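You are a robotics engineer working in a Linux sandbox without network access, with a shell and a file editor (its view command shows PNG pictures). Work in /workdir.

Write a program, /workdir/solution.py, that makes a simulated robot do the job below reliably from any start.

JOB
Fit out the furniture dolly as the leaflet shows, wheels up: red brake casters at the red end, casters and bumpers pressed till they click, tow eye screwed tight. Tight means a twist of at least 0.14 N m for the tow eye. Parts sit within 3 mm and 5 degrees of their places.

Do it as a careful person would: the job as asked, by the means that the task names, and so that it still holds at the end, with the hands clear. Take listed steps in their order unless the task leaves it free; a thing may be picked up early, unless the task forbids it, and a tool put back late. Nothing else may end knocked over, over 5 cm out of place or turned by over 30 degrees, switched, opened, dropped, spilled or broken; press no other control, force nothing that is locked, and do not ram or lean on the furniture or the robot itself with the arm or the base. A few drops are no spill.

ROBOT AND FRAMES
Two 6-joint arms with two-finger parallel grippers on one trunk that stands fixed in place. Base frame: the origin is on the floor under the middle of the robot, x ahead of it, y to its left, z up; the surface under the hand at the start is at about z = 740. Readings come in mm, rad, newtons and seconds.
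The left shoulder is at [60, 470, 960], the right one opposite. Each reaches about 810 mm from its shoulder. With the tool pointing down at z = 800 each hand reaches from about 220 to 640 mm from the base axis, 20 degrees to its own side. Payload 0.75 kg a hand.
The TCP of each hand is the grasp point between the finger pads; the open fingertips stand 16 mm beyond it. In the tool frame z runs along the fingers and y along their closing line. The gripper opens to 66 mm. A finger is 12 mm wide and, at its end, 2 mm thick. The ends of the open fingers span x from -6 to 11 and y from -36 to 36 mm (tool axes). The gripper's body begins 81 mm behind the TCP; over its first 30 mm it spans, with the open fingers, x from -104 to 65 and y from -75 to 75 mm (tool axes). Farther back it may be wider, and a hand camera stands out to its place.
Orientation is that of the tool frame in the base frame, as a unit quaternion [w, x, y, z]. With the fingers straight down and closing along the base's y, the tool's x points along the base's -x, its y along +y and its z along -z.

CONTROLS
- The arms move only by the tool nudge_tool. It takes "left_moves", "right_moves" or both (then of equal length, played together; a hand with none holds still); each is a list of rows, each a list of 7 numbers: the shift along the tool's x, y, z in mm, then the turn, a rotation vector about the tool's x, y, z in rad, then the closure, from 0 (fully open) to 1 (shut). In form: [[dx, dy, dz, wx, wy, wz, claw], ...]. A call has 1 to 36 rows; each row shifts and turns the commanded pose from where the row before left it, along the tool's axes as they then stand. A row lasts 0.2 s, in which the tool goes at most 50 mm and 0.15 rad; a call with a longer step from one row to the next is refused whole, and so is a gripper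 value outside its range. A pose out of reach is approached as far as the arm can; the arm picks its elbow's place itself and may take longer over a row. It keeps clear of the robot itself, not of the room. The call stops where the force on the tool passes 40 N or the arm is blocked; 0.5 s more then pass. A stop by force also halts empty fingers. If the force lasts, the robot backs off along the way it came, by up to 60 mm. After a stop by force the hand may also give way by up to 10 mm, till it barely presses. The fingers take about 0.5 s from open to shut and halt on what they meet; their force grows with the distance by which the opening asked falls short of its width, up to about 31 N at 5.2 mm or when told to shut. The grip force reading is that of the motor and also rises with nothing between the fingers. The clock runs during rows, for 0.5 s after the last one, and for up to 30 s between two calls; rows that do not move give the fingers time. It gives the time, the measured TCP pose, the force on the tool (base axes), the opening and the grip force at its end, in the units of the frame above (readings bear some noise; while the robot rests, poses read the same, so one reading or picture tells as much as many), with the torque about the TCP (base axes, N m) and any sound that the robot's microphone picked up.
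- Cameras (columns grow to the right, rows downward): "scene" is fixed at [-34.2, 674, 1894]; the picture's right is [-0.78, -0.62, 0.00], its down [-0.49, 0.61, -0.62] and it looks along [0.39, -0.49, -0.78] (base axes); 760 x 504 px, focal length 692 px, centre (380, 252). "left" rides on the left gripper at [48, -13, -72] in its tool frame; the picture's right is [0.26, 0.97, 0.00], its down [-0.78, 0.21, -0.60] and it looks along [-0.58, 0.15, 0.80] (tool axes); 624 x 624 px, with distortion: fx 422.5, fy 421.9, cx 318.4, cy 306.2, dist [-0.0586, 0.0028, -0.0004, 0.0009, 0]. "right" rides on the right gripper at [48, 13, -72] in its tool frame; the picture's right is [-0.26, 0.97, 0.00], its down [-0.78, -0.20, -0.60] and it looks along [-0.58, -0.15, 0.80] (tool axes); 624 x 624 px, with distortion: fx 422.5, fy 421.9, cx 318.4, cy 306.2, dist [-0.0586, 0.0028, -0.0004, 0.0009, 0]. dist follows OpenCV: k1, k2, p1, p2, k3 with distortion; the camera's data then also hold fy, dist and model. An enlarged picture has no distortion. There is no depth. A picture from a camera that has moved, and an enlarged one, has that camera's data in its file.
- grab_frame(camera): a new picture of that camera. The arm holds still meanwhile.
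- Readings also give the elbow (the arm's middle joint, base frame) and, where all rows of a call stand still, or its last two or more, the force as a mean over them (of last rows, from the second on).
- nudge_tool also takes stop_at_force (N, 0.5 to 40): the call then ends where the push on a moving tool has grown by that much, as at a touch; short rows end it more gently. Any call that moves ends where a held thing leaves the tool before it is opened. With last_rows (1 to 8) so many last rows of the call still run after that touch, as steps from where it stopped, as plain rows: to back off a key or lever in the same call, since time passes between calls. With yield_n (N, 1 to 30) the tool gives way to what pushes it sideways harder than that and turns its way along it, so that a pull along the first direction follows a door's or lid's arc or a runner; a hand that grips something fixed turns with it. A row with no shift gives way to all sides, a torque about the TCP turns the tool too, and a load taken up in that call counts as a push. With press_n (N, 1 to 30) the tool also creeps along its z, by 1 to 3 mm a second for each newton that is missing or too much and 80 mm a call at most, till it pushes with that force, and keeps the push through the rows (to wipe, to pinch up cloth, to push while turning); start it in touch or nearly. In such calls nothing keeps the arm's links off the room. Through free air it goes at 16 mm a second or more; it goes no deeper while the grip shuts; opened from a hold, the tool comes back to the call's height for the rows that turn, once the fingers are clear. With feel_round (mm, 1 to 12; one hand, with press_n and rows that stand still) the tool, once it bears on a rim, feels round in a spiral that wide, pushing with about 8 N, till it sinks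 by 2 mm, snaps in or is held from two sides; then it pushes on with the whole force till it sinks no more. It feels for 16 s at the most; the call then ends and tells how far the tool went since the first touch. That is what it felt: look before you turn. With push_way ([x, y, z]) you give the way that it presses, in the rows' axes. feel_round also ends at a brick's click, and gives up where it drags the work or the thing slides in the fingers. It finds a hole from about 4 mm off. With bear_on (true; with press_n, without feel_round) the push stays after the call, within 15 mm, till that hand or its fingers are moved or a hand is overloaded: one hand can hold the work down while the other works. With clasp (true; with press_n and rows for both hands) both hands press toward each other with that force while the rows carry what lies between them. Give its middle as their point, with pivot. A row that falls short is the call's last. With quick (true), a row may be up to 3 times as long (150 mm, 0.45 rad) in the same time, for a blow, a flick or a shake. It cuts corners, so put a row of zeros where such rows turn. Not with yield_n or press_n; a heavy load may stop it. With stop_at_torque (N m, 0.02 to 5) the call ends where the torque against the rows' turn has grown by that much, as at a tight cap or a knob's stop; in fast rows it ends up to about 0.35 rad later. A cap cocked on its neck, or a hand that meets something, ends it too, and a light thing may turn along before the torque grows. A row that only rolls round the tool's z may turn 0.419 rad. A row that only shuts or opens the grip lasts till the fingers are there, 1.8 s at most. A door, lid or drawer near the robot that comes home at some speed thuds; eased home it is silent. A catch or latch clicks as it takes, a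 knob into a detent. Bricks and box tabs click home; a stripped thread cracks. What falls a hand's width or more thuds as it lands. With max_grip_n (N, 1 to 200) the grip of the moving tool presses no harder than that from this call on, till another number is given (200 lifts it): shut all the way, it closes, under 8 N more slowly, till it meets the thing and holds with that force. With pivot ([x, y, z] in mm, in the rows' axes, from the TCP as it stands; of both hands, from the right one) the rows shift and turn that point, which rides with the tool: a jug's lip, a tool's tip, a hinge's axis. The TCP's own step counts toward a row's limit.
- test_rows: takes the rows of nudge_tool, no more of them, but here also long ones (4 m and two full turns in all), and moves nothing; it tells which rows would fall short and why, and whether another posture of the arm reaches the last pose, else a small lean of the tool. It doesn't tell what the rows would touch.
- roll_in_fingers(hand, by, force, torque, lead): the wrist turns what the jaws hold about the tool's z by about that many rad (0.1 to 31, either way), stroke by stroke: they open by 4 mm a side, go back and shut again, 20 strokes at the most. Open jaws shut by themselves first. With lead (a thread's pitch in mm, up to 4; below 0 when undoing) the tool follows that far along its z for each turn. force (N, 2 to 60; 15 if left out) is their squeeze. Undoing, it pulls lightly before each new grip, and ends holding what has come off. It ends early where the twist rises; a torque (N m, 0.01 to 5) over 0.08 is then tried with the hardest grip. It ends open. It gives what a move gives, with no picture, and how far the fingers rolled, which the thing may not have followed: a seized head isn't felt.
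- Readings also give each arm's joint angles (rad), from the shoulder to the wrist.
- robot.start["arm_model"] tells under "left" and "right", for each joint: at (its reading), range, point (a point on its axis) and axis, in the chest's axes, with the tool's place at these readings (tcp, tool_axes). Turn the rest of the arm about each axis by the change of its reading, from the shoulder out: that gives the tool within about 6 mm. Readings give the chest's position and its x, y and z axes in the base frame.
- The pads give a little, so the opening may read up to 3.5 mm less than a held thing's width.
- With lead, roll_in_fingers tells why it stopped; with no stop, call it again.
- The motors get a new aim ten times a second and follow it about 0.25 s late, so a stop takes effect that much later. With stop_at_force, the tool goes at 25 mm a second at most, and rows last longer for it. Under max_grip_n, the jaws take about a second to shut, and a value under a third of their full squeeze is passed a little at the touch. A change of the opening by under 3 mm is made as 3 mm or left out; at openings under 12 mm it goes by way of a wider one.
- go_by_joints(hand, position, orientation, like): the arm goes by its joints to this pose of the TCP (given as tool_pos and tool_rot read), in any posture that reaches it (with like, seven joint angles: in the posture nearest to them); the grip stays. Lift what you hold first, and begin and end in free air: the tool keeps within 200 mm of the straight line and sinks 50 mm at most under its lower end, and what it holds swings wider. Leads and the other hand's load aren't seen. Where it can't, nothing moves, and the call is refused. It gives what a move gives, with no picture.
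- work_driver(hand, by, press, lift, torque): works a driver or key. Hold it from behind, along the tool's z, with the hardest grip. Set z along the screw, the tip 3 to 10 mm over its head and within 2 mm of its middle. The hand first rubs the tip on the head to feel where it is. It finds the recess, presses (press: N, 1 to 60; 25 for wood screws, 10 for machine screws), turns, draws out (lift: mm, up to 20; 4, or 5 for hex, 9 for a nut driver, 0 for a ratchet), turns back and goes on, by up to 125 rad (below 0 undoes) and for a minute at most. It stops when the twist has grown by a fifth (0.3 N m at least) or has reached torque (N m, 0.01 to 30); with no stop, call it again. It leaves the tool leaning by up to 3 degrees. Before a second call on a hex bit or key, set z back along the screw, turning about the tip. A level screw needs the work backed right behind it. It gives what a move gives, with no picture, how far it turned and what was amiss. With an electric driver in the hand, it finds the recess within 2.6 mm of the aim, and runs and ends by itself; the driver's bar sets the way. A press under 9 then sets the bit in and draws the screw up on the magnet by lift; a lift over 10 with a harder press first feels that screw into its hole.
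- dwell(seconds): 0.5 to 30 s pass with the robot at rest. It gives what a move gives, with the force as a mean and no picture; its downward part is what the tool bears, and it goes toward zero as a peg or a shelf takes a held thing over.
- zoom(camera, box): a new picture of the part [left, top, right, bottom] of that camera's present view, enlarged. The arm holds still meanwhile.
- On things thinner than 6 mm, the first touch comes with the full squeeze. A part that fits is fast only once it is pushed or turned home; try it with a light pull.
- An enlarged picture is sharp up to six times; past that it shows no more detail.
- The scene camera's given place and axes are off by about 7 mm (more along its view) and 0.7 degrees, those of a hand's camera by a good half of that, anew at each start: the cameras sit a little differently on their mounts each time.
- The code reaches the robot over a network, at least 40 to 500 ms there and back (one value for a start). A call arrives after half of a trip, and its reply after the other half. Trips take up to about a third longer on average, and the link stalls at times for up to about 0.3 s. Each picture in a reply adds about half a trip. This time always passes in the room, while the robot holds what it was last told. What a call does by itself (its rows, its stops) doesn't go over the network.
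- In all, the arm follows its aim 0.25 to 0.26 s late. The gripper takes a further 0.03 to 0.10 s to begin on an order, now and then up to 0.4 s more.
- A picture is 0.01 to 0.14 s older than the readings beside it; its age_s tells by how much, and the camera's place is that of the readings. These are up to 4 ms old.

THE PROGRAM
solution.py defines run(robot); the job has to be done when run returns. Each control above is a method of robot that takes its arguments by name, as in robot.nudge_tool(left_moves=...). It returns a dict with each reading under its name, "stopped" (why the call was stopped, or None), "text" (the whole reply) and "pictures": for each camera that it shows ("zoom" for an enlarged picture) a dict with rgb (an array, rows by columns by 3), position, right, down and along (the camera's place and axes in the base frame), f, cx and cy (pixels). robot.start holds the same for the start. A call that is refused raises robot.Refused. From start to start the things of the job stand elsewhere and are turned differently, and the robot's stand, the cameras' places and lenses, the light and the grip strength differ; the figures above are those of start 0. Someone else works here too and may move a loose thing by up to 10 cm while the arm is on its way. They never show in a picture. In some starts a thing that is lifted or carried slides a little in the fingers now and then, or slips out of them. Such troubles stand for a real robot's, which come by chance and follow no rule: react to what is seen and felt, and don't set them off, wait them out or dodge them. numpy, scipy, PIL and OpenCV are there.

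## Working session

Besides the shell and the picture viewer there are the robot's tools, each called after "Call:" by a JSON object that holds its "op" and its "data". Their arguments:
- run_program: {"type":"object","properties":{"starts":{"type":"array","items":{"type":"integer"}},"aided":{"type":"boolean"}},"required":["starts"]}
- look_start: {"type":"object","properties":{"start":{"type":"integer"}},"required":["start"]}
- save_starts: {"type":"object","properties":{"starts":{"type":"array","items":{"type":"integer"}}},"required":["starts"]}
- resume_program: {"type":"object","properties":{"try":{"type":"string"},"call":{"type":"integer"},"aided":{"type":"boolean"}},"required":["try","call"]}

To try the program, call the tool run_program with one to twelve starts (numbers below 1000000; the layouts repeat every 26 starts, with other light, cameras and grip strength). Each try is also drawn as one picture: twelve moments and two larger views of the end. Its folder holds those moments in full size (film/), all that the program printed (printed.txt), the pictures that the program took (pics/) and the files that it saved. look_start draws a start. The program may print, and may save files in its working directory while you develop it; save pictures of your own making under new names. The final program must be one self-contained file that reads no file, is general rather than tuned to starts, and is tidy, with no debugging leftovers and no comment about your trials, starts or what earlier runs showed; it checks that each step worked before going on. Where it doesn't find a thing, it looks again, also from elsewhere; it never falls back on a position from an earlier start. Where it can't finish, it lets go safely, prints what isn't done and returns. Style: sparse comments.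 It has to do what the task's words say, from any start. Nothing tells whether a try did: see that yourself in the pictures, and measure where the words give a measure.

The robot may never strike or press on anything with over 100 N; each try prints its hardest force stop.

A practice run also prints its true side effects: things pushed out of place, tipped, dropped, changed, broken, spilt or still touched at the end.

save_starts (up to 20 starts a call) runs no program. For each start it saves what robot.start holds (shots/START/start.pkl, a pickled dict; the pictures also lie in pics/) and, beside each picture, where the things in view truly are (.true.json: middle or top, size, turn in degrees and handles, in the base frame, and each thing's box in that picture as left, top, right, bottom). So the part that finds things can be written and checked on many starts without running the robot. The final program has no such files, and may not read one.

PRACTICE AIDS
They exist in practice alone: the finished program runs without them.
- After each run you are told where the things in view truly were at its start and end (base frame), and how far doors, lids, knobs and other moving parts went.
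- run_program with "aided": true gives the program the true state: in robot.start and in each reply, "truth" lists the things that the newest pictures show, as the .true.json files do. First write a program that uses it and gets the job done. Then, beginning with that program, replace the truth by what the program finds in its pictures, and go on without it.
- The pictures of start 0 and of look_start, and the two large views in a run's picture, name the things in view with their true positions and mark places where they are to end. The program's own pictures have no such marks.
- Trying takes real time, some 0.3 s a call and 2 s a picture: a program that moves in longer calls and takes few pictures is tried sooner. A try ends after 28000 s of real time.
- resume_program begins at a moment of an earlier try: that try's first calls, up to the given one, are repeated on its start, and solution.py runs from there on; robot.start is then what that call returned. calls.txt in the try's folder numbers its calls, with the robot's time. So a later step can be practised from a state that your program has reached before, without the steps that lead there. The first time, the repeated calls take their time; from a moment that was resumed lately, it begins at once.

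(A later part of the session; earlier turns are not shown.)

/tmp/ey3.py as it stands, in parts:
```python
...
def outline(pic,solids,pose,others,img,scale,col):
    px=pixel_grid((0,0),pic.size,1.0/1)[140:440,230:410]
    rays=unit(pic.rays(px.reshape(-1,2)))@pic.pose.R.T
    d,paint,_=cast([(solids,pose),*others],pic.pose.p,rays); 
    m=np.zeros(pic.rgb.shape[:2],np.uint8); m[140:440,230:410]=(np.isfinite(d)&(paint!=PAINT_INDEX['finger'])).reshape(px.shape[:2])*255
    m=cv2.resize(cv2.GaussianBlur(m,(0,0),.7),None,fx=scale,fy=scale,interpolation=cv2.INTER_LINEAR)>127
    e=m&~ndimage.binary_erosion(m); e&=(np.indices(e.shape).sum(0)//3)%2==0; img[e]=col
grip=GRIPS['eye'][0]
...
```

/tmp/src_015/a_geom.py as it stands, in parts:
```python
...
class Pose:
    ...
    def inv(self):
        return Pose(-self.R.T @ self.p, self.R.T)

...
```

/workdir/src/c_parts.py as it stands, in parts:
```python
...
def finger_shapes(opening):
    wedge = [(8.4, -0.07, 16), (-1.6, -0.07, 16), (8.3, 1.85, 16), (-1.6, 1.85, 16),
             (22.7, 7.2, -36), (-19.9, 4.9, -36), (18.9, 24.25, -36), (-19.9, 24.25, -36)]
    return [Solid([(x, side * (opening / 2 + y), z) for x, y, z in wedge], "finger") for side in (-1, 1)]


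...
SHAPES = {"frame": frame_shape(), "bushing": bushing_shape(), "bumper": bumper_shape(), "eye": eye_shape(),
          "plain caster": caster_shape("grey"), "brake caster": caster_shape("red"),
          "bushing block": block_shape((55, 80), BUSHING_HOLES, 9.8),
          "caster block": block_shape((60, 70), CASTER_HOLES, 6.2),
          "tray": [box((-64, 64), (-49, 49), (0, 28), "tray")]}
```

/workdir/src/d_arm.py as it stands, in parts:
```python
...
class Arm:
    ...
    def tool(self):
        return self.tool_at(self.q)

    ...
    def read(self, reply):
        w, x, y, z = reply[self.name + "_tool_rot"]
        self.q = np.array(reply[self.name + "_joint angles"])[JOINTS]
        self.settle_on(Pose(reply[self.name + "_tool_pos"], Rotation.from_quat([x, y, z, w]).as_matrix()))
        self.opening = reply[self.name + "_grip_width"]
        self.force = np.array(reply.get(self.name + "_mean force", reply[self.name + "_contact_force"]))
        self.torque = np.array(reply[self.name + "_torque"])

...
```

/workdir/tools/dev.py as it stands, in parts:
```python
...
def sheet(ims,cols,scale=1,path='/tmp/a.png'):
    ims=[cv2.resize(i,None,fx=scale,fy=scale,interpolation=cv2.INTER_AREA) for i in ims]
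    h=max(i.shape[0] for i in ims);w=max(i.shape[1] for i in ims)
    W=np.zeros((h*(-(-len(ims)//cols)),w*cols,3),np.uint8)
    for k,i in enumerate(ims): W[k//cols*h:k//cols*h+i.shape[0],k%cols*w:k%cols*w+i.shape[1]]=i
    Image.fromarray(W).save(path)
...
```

```bash
cd /workdir; cat src/b_model.py src/c_parts.py
```

```text
# ---------------------------------------------------------------- shapes

PAINT = {"table": (140, 140, 140), "wood": (206, 167, 121), "red": (185, 73, 71), "hole": (39, 26, 15),
         "white": (238, 236, 232), "black": (58, 58, 61), "void": (14, 14, 14), "yellow": (229, 193, 67),
         "grey": (110, 112, 117), "hub": (54, 54, 55), "block": (146, 114, 91), "screw": (195, 196, 199),
         "steel": (140, 133, 127), "brass": (180, 150, 70), "bore": (103, 99, 94), "finger": (26, 26, 28),
         "tray": (82, 83, 89)}
PAINT_INDEX = {name: i for i, name in enumerate(PAINT)}
COLOURS = np.array(list(PAINT.values()), float)
DARK = [PAINT_INDEX[name] for name in ("hole", "black", "void", "finger", "hub")]
SHINY = [PAINT_INDEX[name] for name in ("steel", "brass")]


def rebound(rays, normal):
    """How steeply rays rise once a mirror has turned them."""
    return rays[..., 2] - 2 * np.sum(rays * normal, -1) * normal[..., 2]


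def shaded(paint, normal):
    return COLOURS[paint] * (0.6 + 0.4 * np.clip(normal[..., 2:], 0, 1))


class Solid:
    """A convex body of one colour."""

    def __init__(self, points, paint, used=True):
        points = np.asarray(points, float)
        hull = ConvexHull(points)
        self.paint, self.used = PAINT_INDEX[paint], used
        self.corners = points[hull.vertices]
        self.planes = hull.equations[np.unique(hull.equations.round(5), axis=0, return_index=True)[1]]
        self.centre = (points.min(0) + points.max(0)) / 2
        self.radius = np.linalg.norm(points - self.centre, axis=1).max() + 0.1
        face, corner = np.nonzero(hull.neighbors > np.arange(len(hull.neighbors))[:, None])
        sides = np.stack([hull.equations[face], hull.equations[hull.neighbors[face, corner]]], 1)
        ends = np.stack([points[hull.simplices[face, (corner + k) % 3]] for k in (1, 2)], 1)
        bend = np.sum(sides[:, 0, :3] * sides[:, 1, :3], 1)
        real = bend < 0.99995
        self.sides, self.ends, self.sharp = sides[real], ends[real], bend[real] < 0.5

    def outline(self, eye):
        front = self.sides[..., :3] @ eye + self.sides[..., 3] > 0
        return self.ends[(front[:, 0] != front[:, 1]) | (front[:, 0] & self.sharp)]

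    def hit(self, eye, rays):
        """Distance along each unit ray, infinite for a miss, and the normal met."""
        slope = rays @ self.planes[:, :3].T
        slope[np.abs(slope) < 1e-9] = 1e-9
        at = -(self.planes[:, :3] @ eye + self.planes[:, 3]) / slope
        entry = np.where(slope < 0, at, -np.inf)
        first = entry.max(1)
        met = (first < np.where(slope > 0, at, np.inf).min(1)) & (first > 0)
        return np.where(met, first, np.inf), self.planes[entry.argmax(1), :3]

    def distance(self, points):
        """Roughly how far outside the points lie."""
        return (points @ self.planes[:, :3].T + self.planes[:, 3]).max(-1)


def box(xs, ys, zs, paint, used=True):
    return Solid(list(itertools.product(xs, ys, zs)), paint, used)


def lathe(profile, paint, at=(0, 0, 0), axis=EZ, sides=32, used=True):
    angles = np.arange(sides) * 2 * math.pi / sides
    grow = 2 / (1 + math.cos(math.pi / sides))
    points = [(r * grow * math.cos(a), r * grow * math.sin(a), z) for r, z in profile for a in angles]
    return Solid(Pose(at, swing(EZ, axis)) @ points, paint, used)


def disc(radius, paint, at, axis=EZ, thick=0.06, used=True):
    return lathe([(radius, 0), (radius, thick)], paint, at, axis, 24, used)


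def cast(scene, eye, rays):
    """What the rays meet first among (solids, pose) pairs: distance, paint and normal."""
    reach, paint = np.full(len(rays), np.inf), np.zeros(len(rays), int)
    normal = np.tile(EZ, (len(rays), 1))
    for solids, pose in scene:
        local_eye, local_rays = pose.inv() @ eye, rays @ pose.R
        offsets = np.array([solid.centre for solid in solids]) - local_eye
        near = (offsets @ local_rays.T) ** 2 > (np.sum(offsets ** 2, 1) - [solid.radius ** 2 for solid in solids])[:, None]
        for k in np.flatnonzero(near.any(1)):
            tried = np.flatnonzero(near[k])
            distance, met = solids[k].hit(local_eye, local_rays[tried])
            nearer = distance < reach[tried]
            won = tried[nearer]
            reach[won], paint[won], normal[won] = distance[nearer], solids[k].paint, met[nearer] @ pose.R.T
    return reach, paint, normal


# ---------------------------------------------------------------- fitting a shape to a picture

class Edges:
    """Points on the visible edges of a shape, with the change of colour expected across each."""

    def __init__(self, picture, solids, pose, others=(), spacing=5.0, backdrop="table", margin=0):
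        to_camera = picture.pose.inv() @ pose
        ends = np.concatenate([s.outline(to_camera.inv().p) for s in solids if s.used])
        length = np.linalg.norm(ends[:, 1] - ends[:, 0], axis=1)
        which = np.repeat(np.arange(len(ends)), np.ceil(length / 0.5).astype(int))
        share = (np.arange(len(which)) - np.searchsorted(which, which) + 0.5) / np.bincount(which)[which]
        way = unit(ends[which, 1] - ends[which, 0])
        points = ends[which, 0] + way * (share * length[which])[:, None]
        seen = to_camera @ points
        pixels = picture.pixels(seen)
        along = picture.pixels(to_camera @ (points + 0.5 * way)) - pixels
        run = np.cumsum(np.minimum(np.linalg.norm(along, axis=1), spacing))
        keep = (np.diff(np.floor(run / spacing), prepend=0) > 0) & (seen[:, 2] > 15)
        keep &= np.all(np.abs(seen[:, :2]) < 1.2 * seen[:, 2:], 1)
        keep &= np.all((pixels > -margin) & (pixels < picture.size + margin), 1)
        points, seen, pixels = points[keep], seen[keep], pixels[keep]
        across = unit(along[keep])[:, ::-1] * (1, -1)

        rays = [unit(seen)] + [unit(picture.rays(pixels + side * 1.3 * across)) for side in (1, -1)]
        rays = np.array(rays) @ picture.pose.R.T
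        reach, paint, normal = cast([(solids, pose), *others], picture.pose.p, rays.reshape(-1, 3))
        reach, paint, normal = reach.reshape(3, -1), paint.reshape(3, -1)[1:], normal.reshape(3, -1, 3)[1:]
        beyond = np.isinf(reach[1:])
        paint[beyond] = PAINT_INDEX[backdrop or "table"]
        colour, shiny, dark = shaded(paint, normal), np.isin(paint, SHINY), np.isin(paint, DARK).any(0)
        # Steel that faces down or sideways mirrors what lies behind it, a little darker.
        mirrors = shiny & (rebound(rays[1:], normal) < -0.3)
        colour = np.where((mirrors & ~dark)[..., None], 0.75 * colour[::-1], colour)
        hue = unit(colour[0]) - unit(colour[1])
        by_hue = (np.linalg.norm(hue, axis=1) > 0.1) & ~dark
        step = colour[0] - colour[1]
        probe = np.where(by_hue[:, None], unit(hue), np.sign(step.sum(1, keepdims=True) + 1e-6) * unit(np.ones(3)))
        contrast = np.sum(probe * step, 1) / (colour.mean((0, 2)) + 15)
        loose = (shiny & ~mirrors).any(0) & ~by_hue & ~dark
        loose |= (paint == PAINT_INDEX["white"]).any(0) & ~by_hue & (contrast < 0.2)
        if backdrop is None:
            loose |= beyond.any(0) & ~dark
        loose &= paint[0] != paint[1]
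        keep = (reach[0] > np.linalg.norm(seen, axis=1) - 0.4) & (loose | (contrast > 0.1)) & ~shiny.all(0)
        if not np.isin(PAINT_INDEX["finger"], [s.paint for s in solids]):
            keep &= (paint != PAINT_INDEX["finger"]).all(0)
        self.points, self.pixels, self.across = points[keep], pixels[keep], across[keep]
        self.probe, self.loose = probe[keep], loose[keep]
        self.contrast = np.where(loose, 0.4, np.clip(contrast, 0.15, 1.0))[keep]
        self.weight = np.where(loose, 0.4, np.where(paint[0] == paint[1], 0.4, 1.0))[keep]

    def response(self, picture, pixels, sigma, pick=slice(None)):
        """How well the picture shows each edge at these pixels (edges by places by 2); 1 is as expected."""
        reach = self.across[pick, None] * (0.6 + 0.9 * sigma)
        ahead, behind = picture.colours(pixels + reach, sigma), picture.colours(pixels - reach, sigma)
        change = ahead - behind
        value = np.where(self.loose[pick, None], np.linalg.norm(change, axis=2), np.sum(change * self.probe[pick, None], 2))
        light = ndimage.uniform_filter1d((ahead + behind).mean(2) / 2, 5, axis=1, mode="nearest") + 15
        return value / light / (0.6 * self.contrast[pick, None]) * picture.shows(pixels)


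def spread(shift, tilt, spin=None, axes=None):
    """Covariance of a pose's error: a shift in mm and a turn in degrees."""
    angles = np.broadcast_to(tilt, 3) if spin is None else (tilt, tilt, spin)
    cov = np.diag(np.r_[np.broadcast_to(shift, 3), np.array(angles) * DEG] ** 2)
    both = np.kron(np.eye(2), np.eye(3) if axes is None else axes)
    return both @ cov @ both.T


def skew(v):
    return np.cross(np.eye(3), v)


def about(cov, lever):
    """The same covariance told at a point that lies `lever` from the first."""
    move = np.eye(6)
    move[:3, 3:] = -skew(lever)
    return move @ cov @ move.T


def gap(pose, base):
    return np.r_[pose.p - base.p, rotvec(pose.R @ base.R.T)]


def stepped(pose, delta):
    return Pose(pose.p + delta[:3], turn(delta[3:]) @ pose.R)


class Fit:
    def __init__(self, pose, information=None, score=0.0, count=0):
        self.pose, self.score, self.count = pose, score, count
        self.merit = self.rank = 0.0
        self.information = np.zeros((6, 6)) if information is None else information


def pixel_slopes(picture, edges, pose):
    arms = edges.points @ pose.R.T
    moves = [np.tile(e, (len(arms), 1)) for e in np.eye(3)] + [np.cross(e, arms) for e in np.eye(3)]
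    here = picture.project(arms + pose.p)
    steps = [0.05] * 3 + [0.0005] * 3
    return here, np.stack([np.sum((picture.project(arms + pose.p + m * s) - here) * edges.across, 1) / s
                           for m, s in zip(moves, steps)], 1)


def slide(picture, solids, pose, radius, others=(), backdrop="table", best=1, points=260):
    """Turns of the line of sight, up to `radius` pixels, that lay the shape best on the picture."""
    edges = Edges(picture, solids, pose, others, 4.0, backdrop, margin=radius / 2)
    if len(edges.points) < 8:
        return []
    pick = slice(None, None, max(1, len(edges.points) // points))
    pitch = 2.0 if radius <= 24 else 3.0 if radius <= 70 else 4.0
    steps = np.arange(-math.ceil(radius / pitch), math.ceil(radius / pitch) + 1) * pitch
    shifts = np.stack(np.meshgrid(steps, steps), -1).reshape(-1, 2)
    value = np.clip(edges.response(picture, edges.pixels[pick, None] + shifts, pitch * 0.8, pick), -0.3, 0.8)
    score = (edges.weight[pick] @ value / edges.weight[pick].sum()).reshape(len(steps), -1)
    peaks = np.flatnonzero(score == ndimage.maximum_filter(score, 5))
    middle, found = edges.pixels.mean(0), []
    for i in peaks[np.argsort(-score.flat[peaks])][:best]:
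        sight = unit(picture.rays(np.array([middle, middle + shifts[i]]))) @ picture.pose.R.T
        found.append((score.flat[i], swing(*sight)))
    return found


def refine(picture, solids, pose, cov, others=(), backdrop="table", prior=None, reaches=(9, 6, 4, 3, 2.5)):
    """Least squares on the edges' offsets, held to the prior pose by its covariance."""
    prior, stiffness = prior or pose, np.linalg.inv(cov)
    fit, edges = Fit(pose), None
    for level, reach in enumerate(reaches):
        if level % 2 == 0:
            edges = Edges(picture, solids, pose, others, 4.0, backdrop)
            if len(edges.points) < 8:
                return Fit(pose)
        here, slopes = pixel_slopes(picture, edges, pose)
        offsets = np.linspace(-reach, reach, 2 * int(2 * reach) + 1)
        value = edges.response(picture, here[:, None] + offsets[:, None] * edges.across[:, None], 1.2 if reach > 4 else 0.7)
        peak = (value[:, 1:-1] >= value[:, :-2]) & (value[:, 1:-1] > value[:, 2:])
        merit = peak * np.minimum(value[:, 1:-1], 0.8 + 0.2 * value[:, 1:-1]) * np.exp(-0.7 * (offsets[1:-1] / reach) ** 2)
        at, rows = merit.argmax(1) + 1, np.arange(len(here))
        left, top, right = value[rows, at - 1], value[rows, at], value[rows, at + 1]
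        offset = offsets[at] + (offsets[1] - offsets[0]) * 0.5 * np.clip((right - left) / (2 * top - left - right + 1e-9), -1, 1)
        strength = np.clip((top - 0.15) / 0.4, 0, 1) * (merit.max(1) > 0) * edges.weight
        delta, lag = np.zeros(6), gap(pose, prior)
        for scale in (0.6 * reach, 0.4 * reach, 0.3 * reach, 0.3 * reach):
            weight = strength / (1 + ((offset - slopes @ delta) / scale) ** 2) ** 2
            information = slopes.T @ (slopes * weight[:, None]) / 1.5 ** 2
            delta = np.linalg.solve(information + stiffness, slopes.T @ (weight * offset) / 1.5 ** 2 - stiffness @ lag)
        pose = stepped(pose, delta)
        good = strength * (np.abs(offset - slopes @ delta) < 1.5)
        in_view = edges.weight * picture.shows(here)
        fit = Fit(pose, information, good.sum() / max(in_view.sum(), 8), good.sum())
    return fit


def locate(picture, solids, guesses, cov, radius, others=(), backdrop="table", tries=2):
    """The best fit of a shape near any of the guessed poses."""
    starts = [(score, guess, R) for guess in guesses
              for score, R in slide(picture, solids, guess, radius, others, backdrop, tries)]
    starts.sort(key=lambda start: -start[0])
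    fits = [Fit(guesses[0])]
    for score, guess, R in starts[:tries]:
        if score > 0.6 * starts[0][0]:
            moved = Pose(guess.turned(R, picture.pose.p).p, guess.R)
            eased = cov + spread(norm(moved.p - guess.p) / 2, 0)
            fits.append(refine(picture, solids, moved, eased, others, backdrop, guess))
    return max(fits, key=lambda fit: fit.score * min(fit.count, 40))


# ---------------------------------------------------------------- the things, in their own axes (mm)

RAIL_TOP, BAR_TOP, BLOCK_TOP = 41.0, 22.0, 34.0
FLANGE, SHANK, STEM, EYE_SHANK, RING = 10.0, 28.0, 30.0, 11.0, 22.0
SOCKETS = [vec(x, y, RAIL_TOP) for x in (-125, 125) for y in (-82.5, 82.5)]
INSERT = vec(0, -82.5, RAIL_TOP)
PIN_X, PIN_Y, PIN_HEIGHT = 152.3, 24.0, 17.0
AXLE = vec(14, 0, 43)


def frame_shape():
    solids = [disc(8, "brass", INSERT, used=False), disc(4.15, "hole", INSERT, thick=0.12)]
    for side in (-1, 1):
        solids += [box((-160, 160), (55 * side, 110 * side), (BAR_TOP, RAIL_TOP), "wood"),
                   box((90 * side, 160 * side), (-110, 110), (2, BAR_TOP), "red" if side > 0 else "wood"),
                   box((91 * side, 159 * side), (-109, 109), (0, 2), "void", used=False),
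                   box((147.5, 159), (56.5 * side, 108.5 * side), (RAIL_TOP, RAIL_TOP + 0.06), "red")]
        for end in (-1, 1):
            solids += [disc(4, "screw", (101 * end, y * side, RAIL_TOP), thick=0.5) for y in (65.5, 99.5)]
            solids.append(lathe([(3, 0), (3, PIN_HEIGHT - 4), (1.5, PIN_HEIGHT)], "steel",
                                (PIN_X * end, PIN_Y * side, BAR_TOP), sides=12, used=False))
    return solids + [disc(9.25, "hole", socket) for socket in SOCKETS]


def bushing_shape():
    return [lathe([(14.15, 0), (14.15, FLANGE)], "white"), disc(7, "bore", (0, 0, FLANGE)),
            lathe([(6.5, -SHANK), (9, 3.5 - SHANK), (9, 0)], "white")]


def bumper_shape():
    return [box((-17, 17), (-40, 40), (0, 25.8), "black"), box((-12.2, 12.2), (-12.2, 12.2), (25.8, 26), "yellow"),
            *[disc(3.9, "void", (0, y, 25.8)) for y in (-PIN_Y, PIN_Y)]]


def caster_shape(paint):
    tread = [(22.5, -9), (24.25, -8.25), (25, -6.5), (25, 6.5), (24.25, 8.25), (22.5, 9)]
    plate = [(-13.8, 12), (13.6, 12)] + [(AXLE[0] + 7.7 * math.cos(a), AXLE[2] + 7.7 * math.sin(a))
                                         for a in np.arange(5) * math.pi / 4]
    solids = [lathe(tread, paint, AXLE, EY), lathe([(15, -9.2), (15, 9.2)], "hub", AXLE, EY),
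              lathe([(14, 0), (16, 2), (16, 10), (14, 12)], "steel"),
              lathe([(3.2, -STEM), (5, 6 - STEM), (5, 0)], "steel", sides=16)]
    solids += [Solid([(x, side * y, z) for x, z in plate for y in (10.8, 12.8)], "steel") for side in (-1, 1)]
    return solids + [box((12, 40), (-10.5, 10.5), (11.7, 15.5), "red")] * (paint == "red")


def eye_shape():
    ring = [[((13.9 + 3.9 * math.cos(b)) * math.cos(a), 3.9 * math.sin(b), RING + (13.9 + 3.9 * math.cos(b)) * math.sin(a))
             for b in np.arange(12) * math.pi / 6] for a in np.arange(15) * math.pi / 7]
    return [lathe([(9.8, 0), (9.8, 2.9)], "steel"), disc(9.8, "screw", (0, 0, 2.9)),
            lathe([(3, -EYE_SHANK), (4, 1 - EYE_SHANK), (4, 0)], "steel", sides=16),
            *[Solid(a + b, "steel") for a, b in zip(ring, ring[1:])]]


def block_shape(half, holes, radius):
    return [box((-half[0], half[0]), (-half[1], half[1]), (0, BLOCK_TOP), "block"),
            *[disc(radius, "hole", hole) for hole in holes]]


def finger_shapes(opening):
    wedge = [(8.4, -0.07, 16), (-1.6, -0.07, 16), (8.3, 1.85, 16), (-1.6, 1.85, 16),
             (22.7, 7.2, -36), (-19.9, 4.9, -36), (18.9, 24.25, -36), (-19.9, 24.25, -36)]
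    return [Solid([(x, side * (opening / 2 + y), z) for x, y, z in wedge], "finger") for side in (-1, 1)]


def carriage_shapes(opening):
    steps = [(5, -36), (27, -36), (-5, -55), (42, -70), (-5, -81), (42, -81)]
    return [Solid([(x, side * (opening / 2 + y), z) for x in (-24, 24) for y, z in steps], "finger") for side in (-1, 1)]


PALM = [box((-30, 30), (-62, 62), (-111, -81), "finger"), box((-104, -50), (-21, 21), (-140, -88), "finger"),
        box((30, 65), (-28, 28), (-100, -66), "finger"), box((-35, 35), (-35, 35), (-215, -111), "finger")]


def hand_shapes(opening):
    return finger_shapes(opening) + carriage_shapes(opening) + PALM


BUSHING_HOLES = [vec(x, y, BLOCK_TOP) for x in (-30, 30) for y in (-55, 0)]
EYE_HOLE = vec(0, 55, BLOCK_TOP)
CASTER_HOLES = [vec(x, y, BLOCK_TOP) for x in (-35, 35) for y in (-40, 40)]
SHAPES = {"frame": frame_shape(), "bushing": bushing_shape(), "bumper": bumper_shape(), "eye": eye_shape(),
          "plain caster": caster_shape("grey"), "brake caster": caster_shape("red"),
          "bushing block": block_shape((55, 80), BUSHING_HOLES, 9.8),
          "caster block": block_shape((60, 70), CASTER_HOLES, 6.2),
          "tray": [box((-64, 64), (-49, 49), (0, 28), "tray")]}
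```

```bash
cd /workdir; sed -n 1,110p src/f_search.py; cat /tmp/ey3.py; cat /tmp/ey.py; cat tools/rp.py
```

```text
# ---------------------------------------------------------------- finding things in a picture

def resting(kind, down):
    """The pose in which a thing rests on a level with this direction of its own pointing down."""
    R = swing(unit(down), -EZ) if unit(down)[2] < 0.999 else turn(EX * math.pi)
    corners = np.concatenate([solid.corners for solid in SHAPES[kind]]) @ R.T
    return Pose(-EZ * corners[:, 2].min(), R)


class Looks:
    """How a kind of thing is sought: the colour and size of its telling patch, and the ways it may rest."""

    def __init__(self, kind, paint, patch, size, period, step, downs):
        self.paint, self.patch, self.size = PAINT_INDEX[paint], vec(*patch), size
        self.stances = [resting(kind, down) for down in downs]
        self.period, self.step = period * DEG, step * DEG
        self.corners = np.concatenate([solid.corners for solid in SHAPES[kind]])

    def yaws(self, stance):
        period = self.period if abs(stance.R[2, 2]) > 0.99 else 2 * math.pi
        return np.arange(0, period - 1e-6, self.step)


CASTERS = ("brake caster", "plain caster")
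CASTER_DOWNS = [-EZ, (0, 1, 0.045), (0, -1, 0.045)]
LOOKS = {"frame": Looks("frame", "wood", (0, 0, RAIL_TOP), 260, 360, 6, [-EZ]),
         "bushing block": Looks("bushing block", "block", (0, 0, BLOCK_TOP), 110, 360, 10, [-EZ]),
         "caster block": Looks("caster block", "block", (0, 0, BLOCK_TOP), 110, 180, 10, [-EZ]),
         "tray": Looks("tray", "tray", (0, 0, 28), 100, 180, 15, [-EZ]),
         "brake caster": Looks("brake caster", "red", AXLE, 36, 360, 20, CASTER_DOWNS),
         "plain caster": Looks("plain caster", "hub", AXLE, 30, 360, 15, CASTER_DOWNS),
         "bumper": Looks("bumper", "black", (0, 0, 13), 40, 180, 15, [-EZ, EZ, EX, EY]),
         "bushing": Looks("bushing", "white", (0, 0, 5), 22, 20, 20, [-EZ, (1, 0, -0.2), EZ]),
         "eye": Looks("eye", "steel", (0, 0, 15), 30, 180, 15, [(0, 1, 0.17)])}
TONE_SPREAD = np.array([{"table": (0.2, 0.03, 0.03), "red": (0.25, 0.17, 0.05), "yellow": (0.15, 0.07, 0.13),
                         "hole": (0.45, 0.1, 0.12), "bore": (0.55, 0.04, 0.04), "void": (0.5, 0.07, 0.05),
                         "steel": (0.6, 0.08, 0.07), "brass": (0.3, 0.1, 0.1), "hub": (0.25, 0.04, 0.035),
                         "grey": (0.17, 0.022, 0.022), "tray": (0.3, 0.025, 0.025)}.get(name, (0.19, 0.04, 0.04)) for name in PAINT])


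def tones(rgb):
    light = rgb.mean(-1, keepdims=True) + 10
    return np.concatenate([np.log(light / 150), -np.diff(rgb, axis=-1) / light], -1)


def pixel_grid(low, high, step):
    return np.stack(np.meshgrid(np.arange(low[0], high[0], step), np.arange(low[1], high[1], step)), -1)


def gleam(picture, pose, play):
    """Shift the eye by up to `play` mm to where the picture shows its lights and darks best; gives the match and the pose."""
    def detail(image):
        return np.clip(cv2.GaussianBlur(image, (0, 0), 0.7) - cv2.GaussianBlur(image, (0, 0), 3), -0.25, 0.25).astype(np.float32)

    centre = pose @ LOOKS["eye"].patch
    scale = picture.f[0] / max(norm(centre - picture.pose.p), 60)
    outline, step = picture.project(pose @ LOOKS["eye"].corners), max(scale, 0.8)
    low, high, reach = outline.min(0) - 3 * step, outline.max(0) + 4 * step, math.ceil(play * scale / step)
    wide = pixel_grid(low - reach * step, high + reach * step, step)
    rays = unit(picture.rays(wide[reach:-reach, reach:-reach])) @ picture.pose.R.T
    depth, _, normal = cast([(SHAPES["eye"], pose)], picture.pose.p, rays.reshape(-1, 3))
    body = np.isfinite(depth).reshape(rays.shape[:2])
    model = body * np.interp(rebound(rays, normal.reshape(rays.shape)), (-0.2, 0.8), (-0.4, 0.4))
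    seen = detail(np.log(picture.colours(wide, 0.7 if step < 2 else 1.2)[..., 2] + 30)) * picture.shows(wide)
    near = ndimage.binary_dilation(body, iterations=2).astype(np.float32)
    match = cv2.matchTemplate(seen, detail(model) * near, cv2.TM_CCORR)
    match /= np.sqrt(np.abs(cv2.matchTemplate(seen * seen + 4e-4, near, cv2.TM_CCORR)) * np.sum(detail(model) ** 2 * near) + 1e-6)
    shift = (np.array(np.unravel_index(match.argmax(), match.shape)[::-1]) - reach) * step
    return match.max(), pose.moved(picture.on_level(picture.project(centre) + shift, centre[2]) - centre)


def find_eye(picture, guesses, play, others, cov=None):
    """The best fit of the eye near any of the guessed poses, by its gleam and its edges."""
    match, pose = max((gleam(picture, guess, play) for guess in guesses), key=lambda find: find[0])
    fit = refine(picture, SHAPES["eye"], pose, spread((1.2, 1.2, 1), 2, 5) if cov is None else cov, others, reaches=(5, 4, 3, 2.5))
    return Fit(fit.pose, fit.information, match + fit.score / 3, fit.count / max(fit.score, 0.1))


class Evidence:
    """A picture set against the things already known; what they leave unexplained speaks for a new one."""
    STEP = 2

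    def __init__(self, picture, known, even=True):
        self.picture, self.known = picture, known
        self.pixels = pixel_grid((0, 0), picture.size, self.STEP)
        rays = unit(picture.rays(self.pixels)) @ picture.pose.R.T
        depth, paint, normal = (a.reshape(rays.shape[:2] + a.shape[1:]) for a in cast(known, picture.pose.p, rays.reshape(-1, 3)))
        self.usable = picture.shows(self.pixels, 1) & (rays[..., 2] < -0.1)
        self.bare = np.isinf(depth) & self.usable
        self.depth = ndimage.maximum_filter(depth, 3)
        rgb, ground = picture.colours(self.pixels), picture.on_level(self.pixels, TABLE)
        plain = self.bare & (np.ptp(rgb, axis=2) < 0.15 * rgb.mean(2)) & (rgb.mean(2) > 70)
        plain &= (np.abs(ground[..., 0] - 480) < 170) & (np.abs(ground[..., 1]) < 400)
        self.light = np.median(rgb[plain], 0) / 140 if plain.sum() > 500 else np.ones(3)
        self.tones = tones(rgb / self.light)
        if even:
            table = self.bare & (np.abs(self.tones[..., 1:]).max(2) < 0.07) & (np.abs(self.tones[..., 0] + 0.15) < 0.45)
            weight, level = (ndimage.gaussian_filter(a.astype(np.float32), 18) for a in (table, table * self.tones[..., 0]))
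            self.tones[..., 0] -= level / (weight + 0.05)
        self.unexplained = np.minimum(self.misfit(paint, normal), 5.5)
        for shift in ((2, 0), (-2, 0), (0, 2), (0, -2)):
            near = self.misfit(np.roll(paint, shift, (0, 1)), np.roll(normal, shift, (0, 1)))
            self.unexplained = np.minimum(self.unexplained, near + 1)

    def misfit(self, paint, normal, at=np.s_[:]):
        """Negative log likelihood of the picture's tones for a paint; shade is likelier than glare."""
        width = TONE_SPREAD[paint]
        miss = (self.tones[at] - tones(np.minimum(shaded(paint, normal), 250 / self.light))) / width
exec(open('/workdir/tools/rp.py').read())
D=pickle.load(open('/tmp/eyes.pkl','rb'))
def outline(pic,solids,pose,others,img,scale,col):
    px=pixel_grid((0,0),pic.size,1.0/1)[140:440,230:410]
    rays=unit(pic.rays(px.reshape(-1,2)))@pic.pose.R.T
    d,paint,_=cast([(solids,pose),*others],pic.pose.p,rays); 
    m=np.zeros(pic.rgb.shape[:2],np.uint8); m[140:440,230:410]=(np.isfinite(d)&(paint!=PAINT_INDEX['finger'])).reshape(px.shape[:2])*255
    m=cv2.resize(cv2.GaussianBlur(m,(0,0),.7),None,fx=scale,fy=scale,interpolation=cv2.INTER_LINEAR)>127
    e=m&~ndimage.binary_erosion(m); e&=(np.indices(e.shape).sum(0)//3)%2==0; img[e]=col
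grip=GRIPS['eye'][0]
def fit_eye(p,F,expected):
    fingers=[Solid(s.corners,'black') for s in finger_shapes(p.opening)]
    near=0 if p.camera=='left' else 1
    p.hidden=outline_mask(p,[([fingers[near],carriage_shapes(p.opening)[near]],p.tool)],3)
    others=[(fingers,p.tool)]+([(SHAPES['frame'],F)] if F is not None else [])
    pinch=expected@vec(0,0,8); axes=p.tool.R
    cov=about(spread((1.2,.5,1.2),(2,5,1),axes=axes),expected.p-pinch)
    guesses=[expected.turned(turn(axes[:,1]*a*DEG),pinch) for a in range(-24,25,4)]
    g=[gleam(p,q,1.5) for q in guesses]; k=int(np.argmax([m for m,_ in g]))
    fit=refine(p,SHAPES['eye'],g[k][1],cov,others,reaches=(5,4,3,2.5),prior=guesses[k])
    return fit,g[k][0],-24+4*k
if __name__=='__main__':
  ims=[]
  for d in D[::9]:
    p=d['pic']; expected=p.tool@grip.tool.inv()
    fit,m,a=fit_eye(p,d['F'],expected); ih=p.tool.inv()@fit.pose; r=rotvec(ih.R@grip.tool.R)/DEG
    print(d['s'],d['n'],'gleam %.2f@%d'%(m,a),'edges %.2f/%d'%(fit.score,fit.count),'tip',ih@(-EZ*11),r,'tilt true',d['eye']['tilt'],'fit %.0f'%(tilt_of(fit.pose.R)/DEG))
    img=cv2.resize(np.clip(255*(p.rgb/255)**.7,0,255).astype(np.uint8),None,fx=1.5,fy=1.5,interpolation=cv2.INTER_CUBIC)
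    outline(p,SHAPES['eye'],fit.pose,[(finger_shapes(p.opening),p.tool)],img,1.5,(0,255,0))
    ims.append(img[150*3//2:420*3//2,270*3//2:380*3//2])
  sheet(ims,10)
exec(open('/workdir/tools/rp.py').read())
import re
out=[]
for s in (12,9,3,0,4,6):
    run=f'017_start{s}'; L=getlog(run); T=open(f'runs/{run}/trace.txt').read().split('\n')
    n0=next(int(l.split()[0]) for l in T if 'take eye' in l); n1=next(int(l.split()[0]) for l in T if 'X bushing' in l or 'tighten' in l)
    job=job_at(run,n0)
    for n in range(n0,n1):
        if L[n][0]=='grab_frame' and L[n][1]['camera']=='left':
            p=pic_at(job,run,n)
            if 5.5<p.opening<7.5:
                e=truth_at(run,n,'tow eye'); f=truth_at(run,n,'frame')
                if not e: continue
                seen=False
                if f and norm(p.tool.p[:2]-(job.body.frame@INSERT)[:2])<60:
                    job.world.things=[t for t in job.world.things if t.kind!='eye']
                    seen=job.check_frame(p,2.0)
                p.blurs.clear()
                out.append(dict(s=s,n=n,pic=p,eye=e[0],frame=f[0] if f else None,F=job.body.frame if seen else None))
    print(s,len(out))
pickle.dump(out,open('/tmp/eyes.pkl','wb'))
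exec(open('/workdir/tools/log.py').read())
import functools
getlog=functools.lru_cache(None)(readlog)
def job_at(run,n):
    f=max(f for f in glob.glob(f'/workdir/runs/{run}/state*.pkl') if int(f[-8:-4])<=n)
    u=type('U',(pickle.Unpickler,),{'persistent_load':lambda s,k:None if k in('robot','none') else globals()[k.strip('_')]})
    job=u(open(f,'rb')).load()
    for h,arm in job.arms.items(): arm.errors=job.body.state[Body.SLOTS[h]]
    return job
@functools.lru_cache(None)
def picfiles(run):
    L=getlog(run); files=sorted((f for f in glob.glob(f'/workdir/runs/{run}/pics/*.png') if not os.path.basename(f).startswith('000')),key=lambda f:int(os.path.basename(f).split('_')[0]))
    return dict(zip([n for n,(c,k,d) in enumerate(L) if c in('grab_frame','zoom')],files))
def pic_at(job,run,n):
    L=getlog(run); last=next(d for c,k,d in L[n::-1] if 'left_tool_pos' in d)
    for a in job.arms.values(): a.read(last)
    return job.body.develop(L[n][1]['camera'],pdata(picfiles(run)[n]))
def truth_at(run,n,name=''):
    return [t for t in getlog(run)[n][2].get('truth',[]) if name in t['name']]
```

```bash
cd /workdir; ls /tmp/eyes.pkl; cat > /tmp/ey4.py <<'EOF'
exec(open('/tmp/ey3.py').read().split("if __name__")[0])
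ims=[]
seen=set()
for d in D:
    if (d['s'],d['F'] is not None) in seen: continue
    seen.add((d['s'],d['F'] is not None))
    p=d['pic']; expected=p.tool@grip.tool.inv()
    img=cv2.resize(np.clip(255*(p.rgb/255)**.7,0,255).astype(np.uint8),None,fx=2.5,fy=2.5,interpolation=cv2.INTER_CUBIC)
    outline(p,SHAPES['eye'],expected,[(finger_shapes(p.opening),p.tool)],img,2.5,(0,255,0))
    print(d['s'],d['n'],p.opening)
    ims.append(img[int(150*2.5):int(420*2.5),int(270*2.5):int(380*2.5)])
sheet(ims[:12],6)
EOF
python3 /tmp/ey4.py; grep -n "def sheet" -A12 tools/dev.py
```

```text
/tmp/eyes.pkl
12 28 7.0
12 30 6.9
9 68 6.8
9 70 6.8
3 27 6.9
3 29 6.9
0 63 6.9
0 65 6.9
4 128 7.0
6 115 7.0
6 117 7.0
17:def sheet(ims,cols,scale=1,path='/tmp/a.png'):
18-    ims=[cv2.resize(i,None,fx=scale,fy=scale,interpolation=cv2.INTER_AREA) for i in ims]
19-    h=max(i.shape[0] for i in ims);w=max(i.shape[1] for i in ims)
20-    W=np.zeros((h*(-(-len(ims)//cols)),w*cols,3),np.uint8)
21-    for k,i in enumerate(ims): W[k//cols*h:k//cols*h+i.shape[0],k%cols*w:k%cols*w+i.shape[1]]=i
22-    Image.fromarray(W).save(path)
23-def qR(q): return Rotation.from_quat([q[1],q[2],q[3],q[0]]).as_matrix()
24-def truth(s):
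25-    T={}
26-    for c in('scene','left','right'):
27-        for t in json.load(open(f'/workdir/shots/{s}/pics/000_{c}.true.json'))['things']: T[(t['name'],tuple(t['centre']))]=t
28-    return list(T.values())
29-def darkmask(p,k=21):
```

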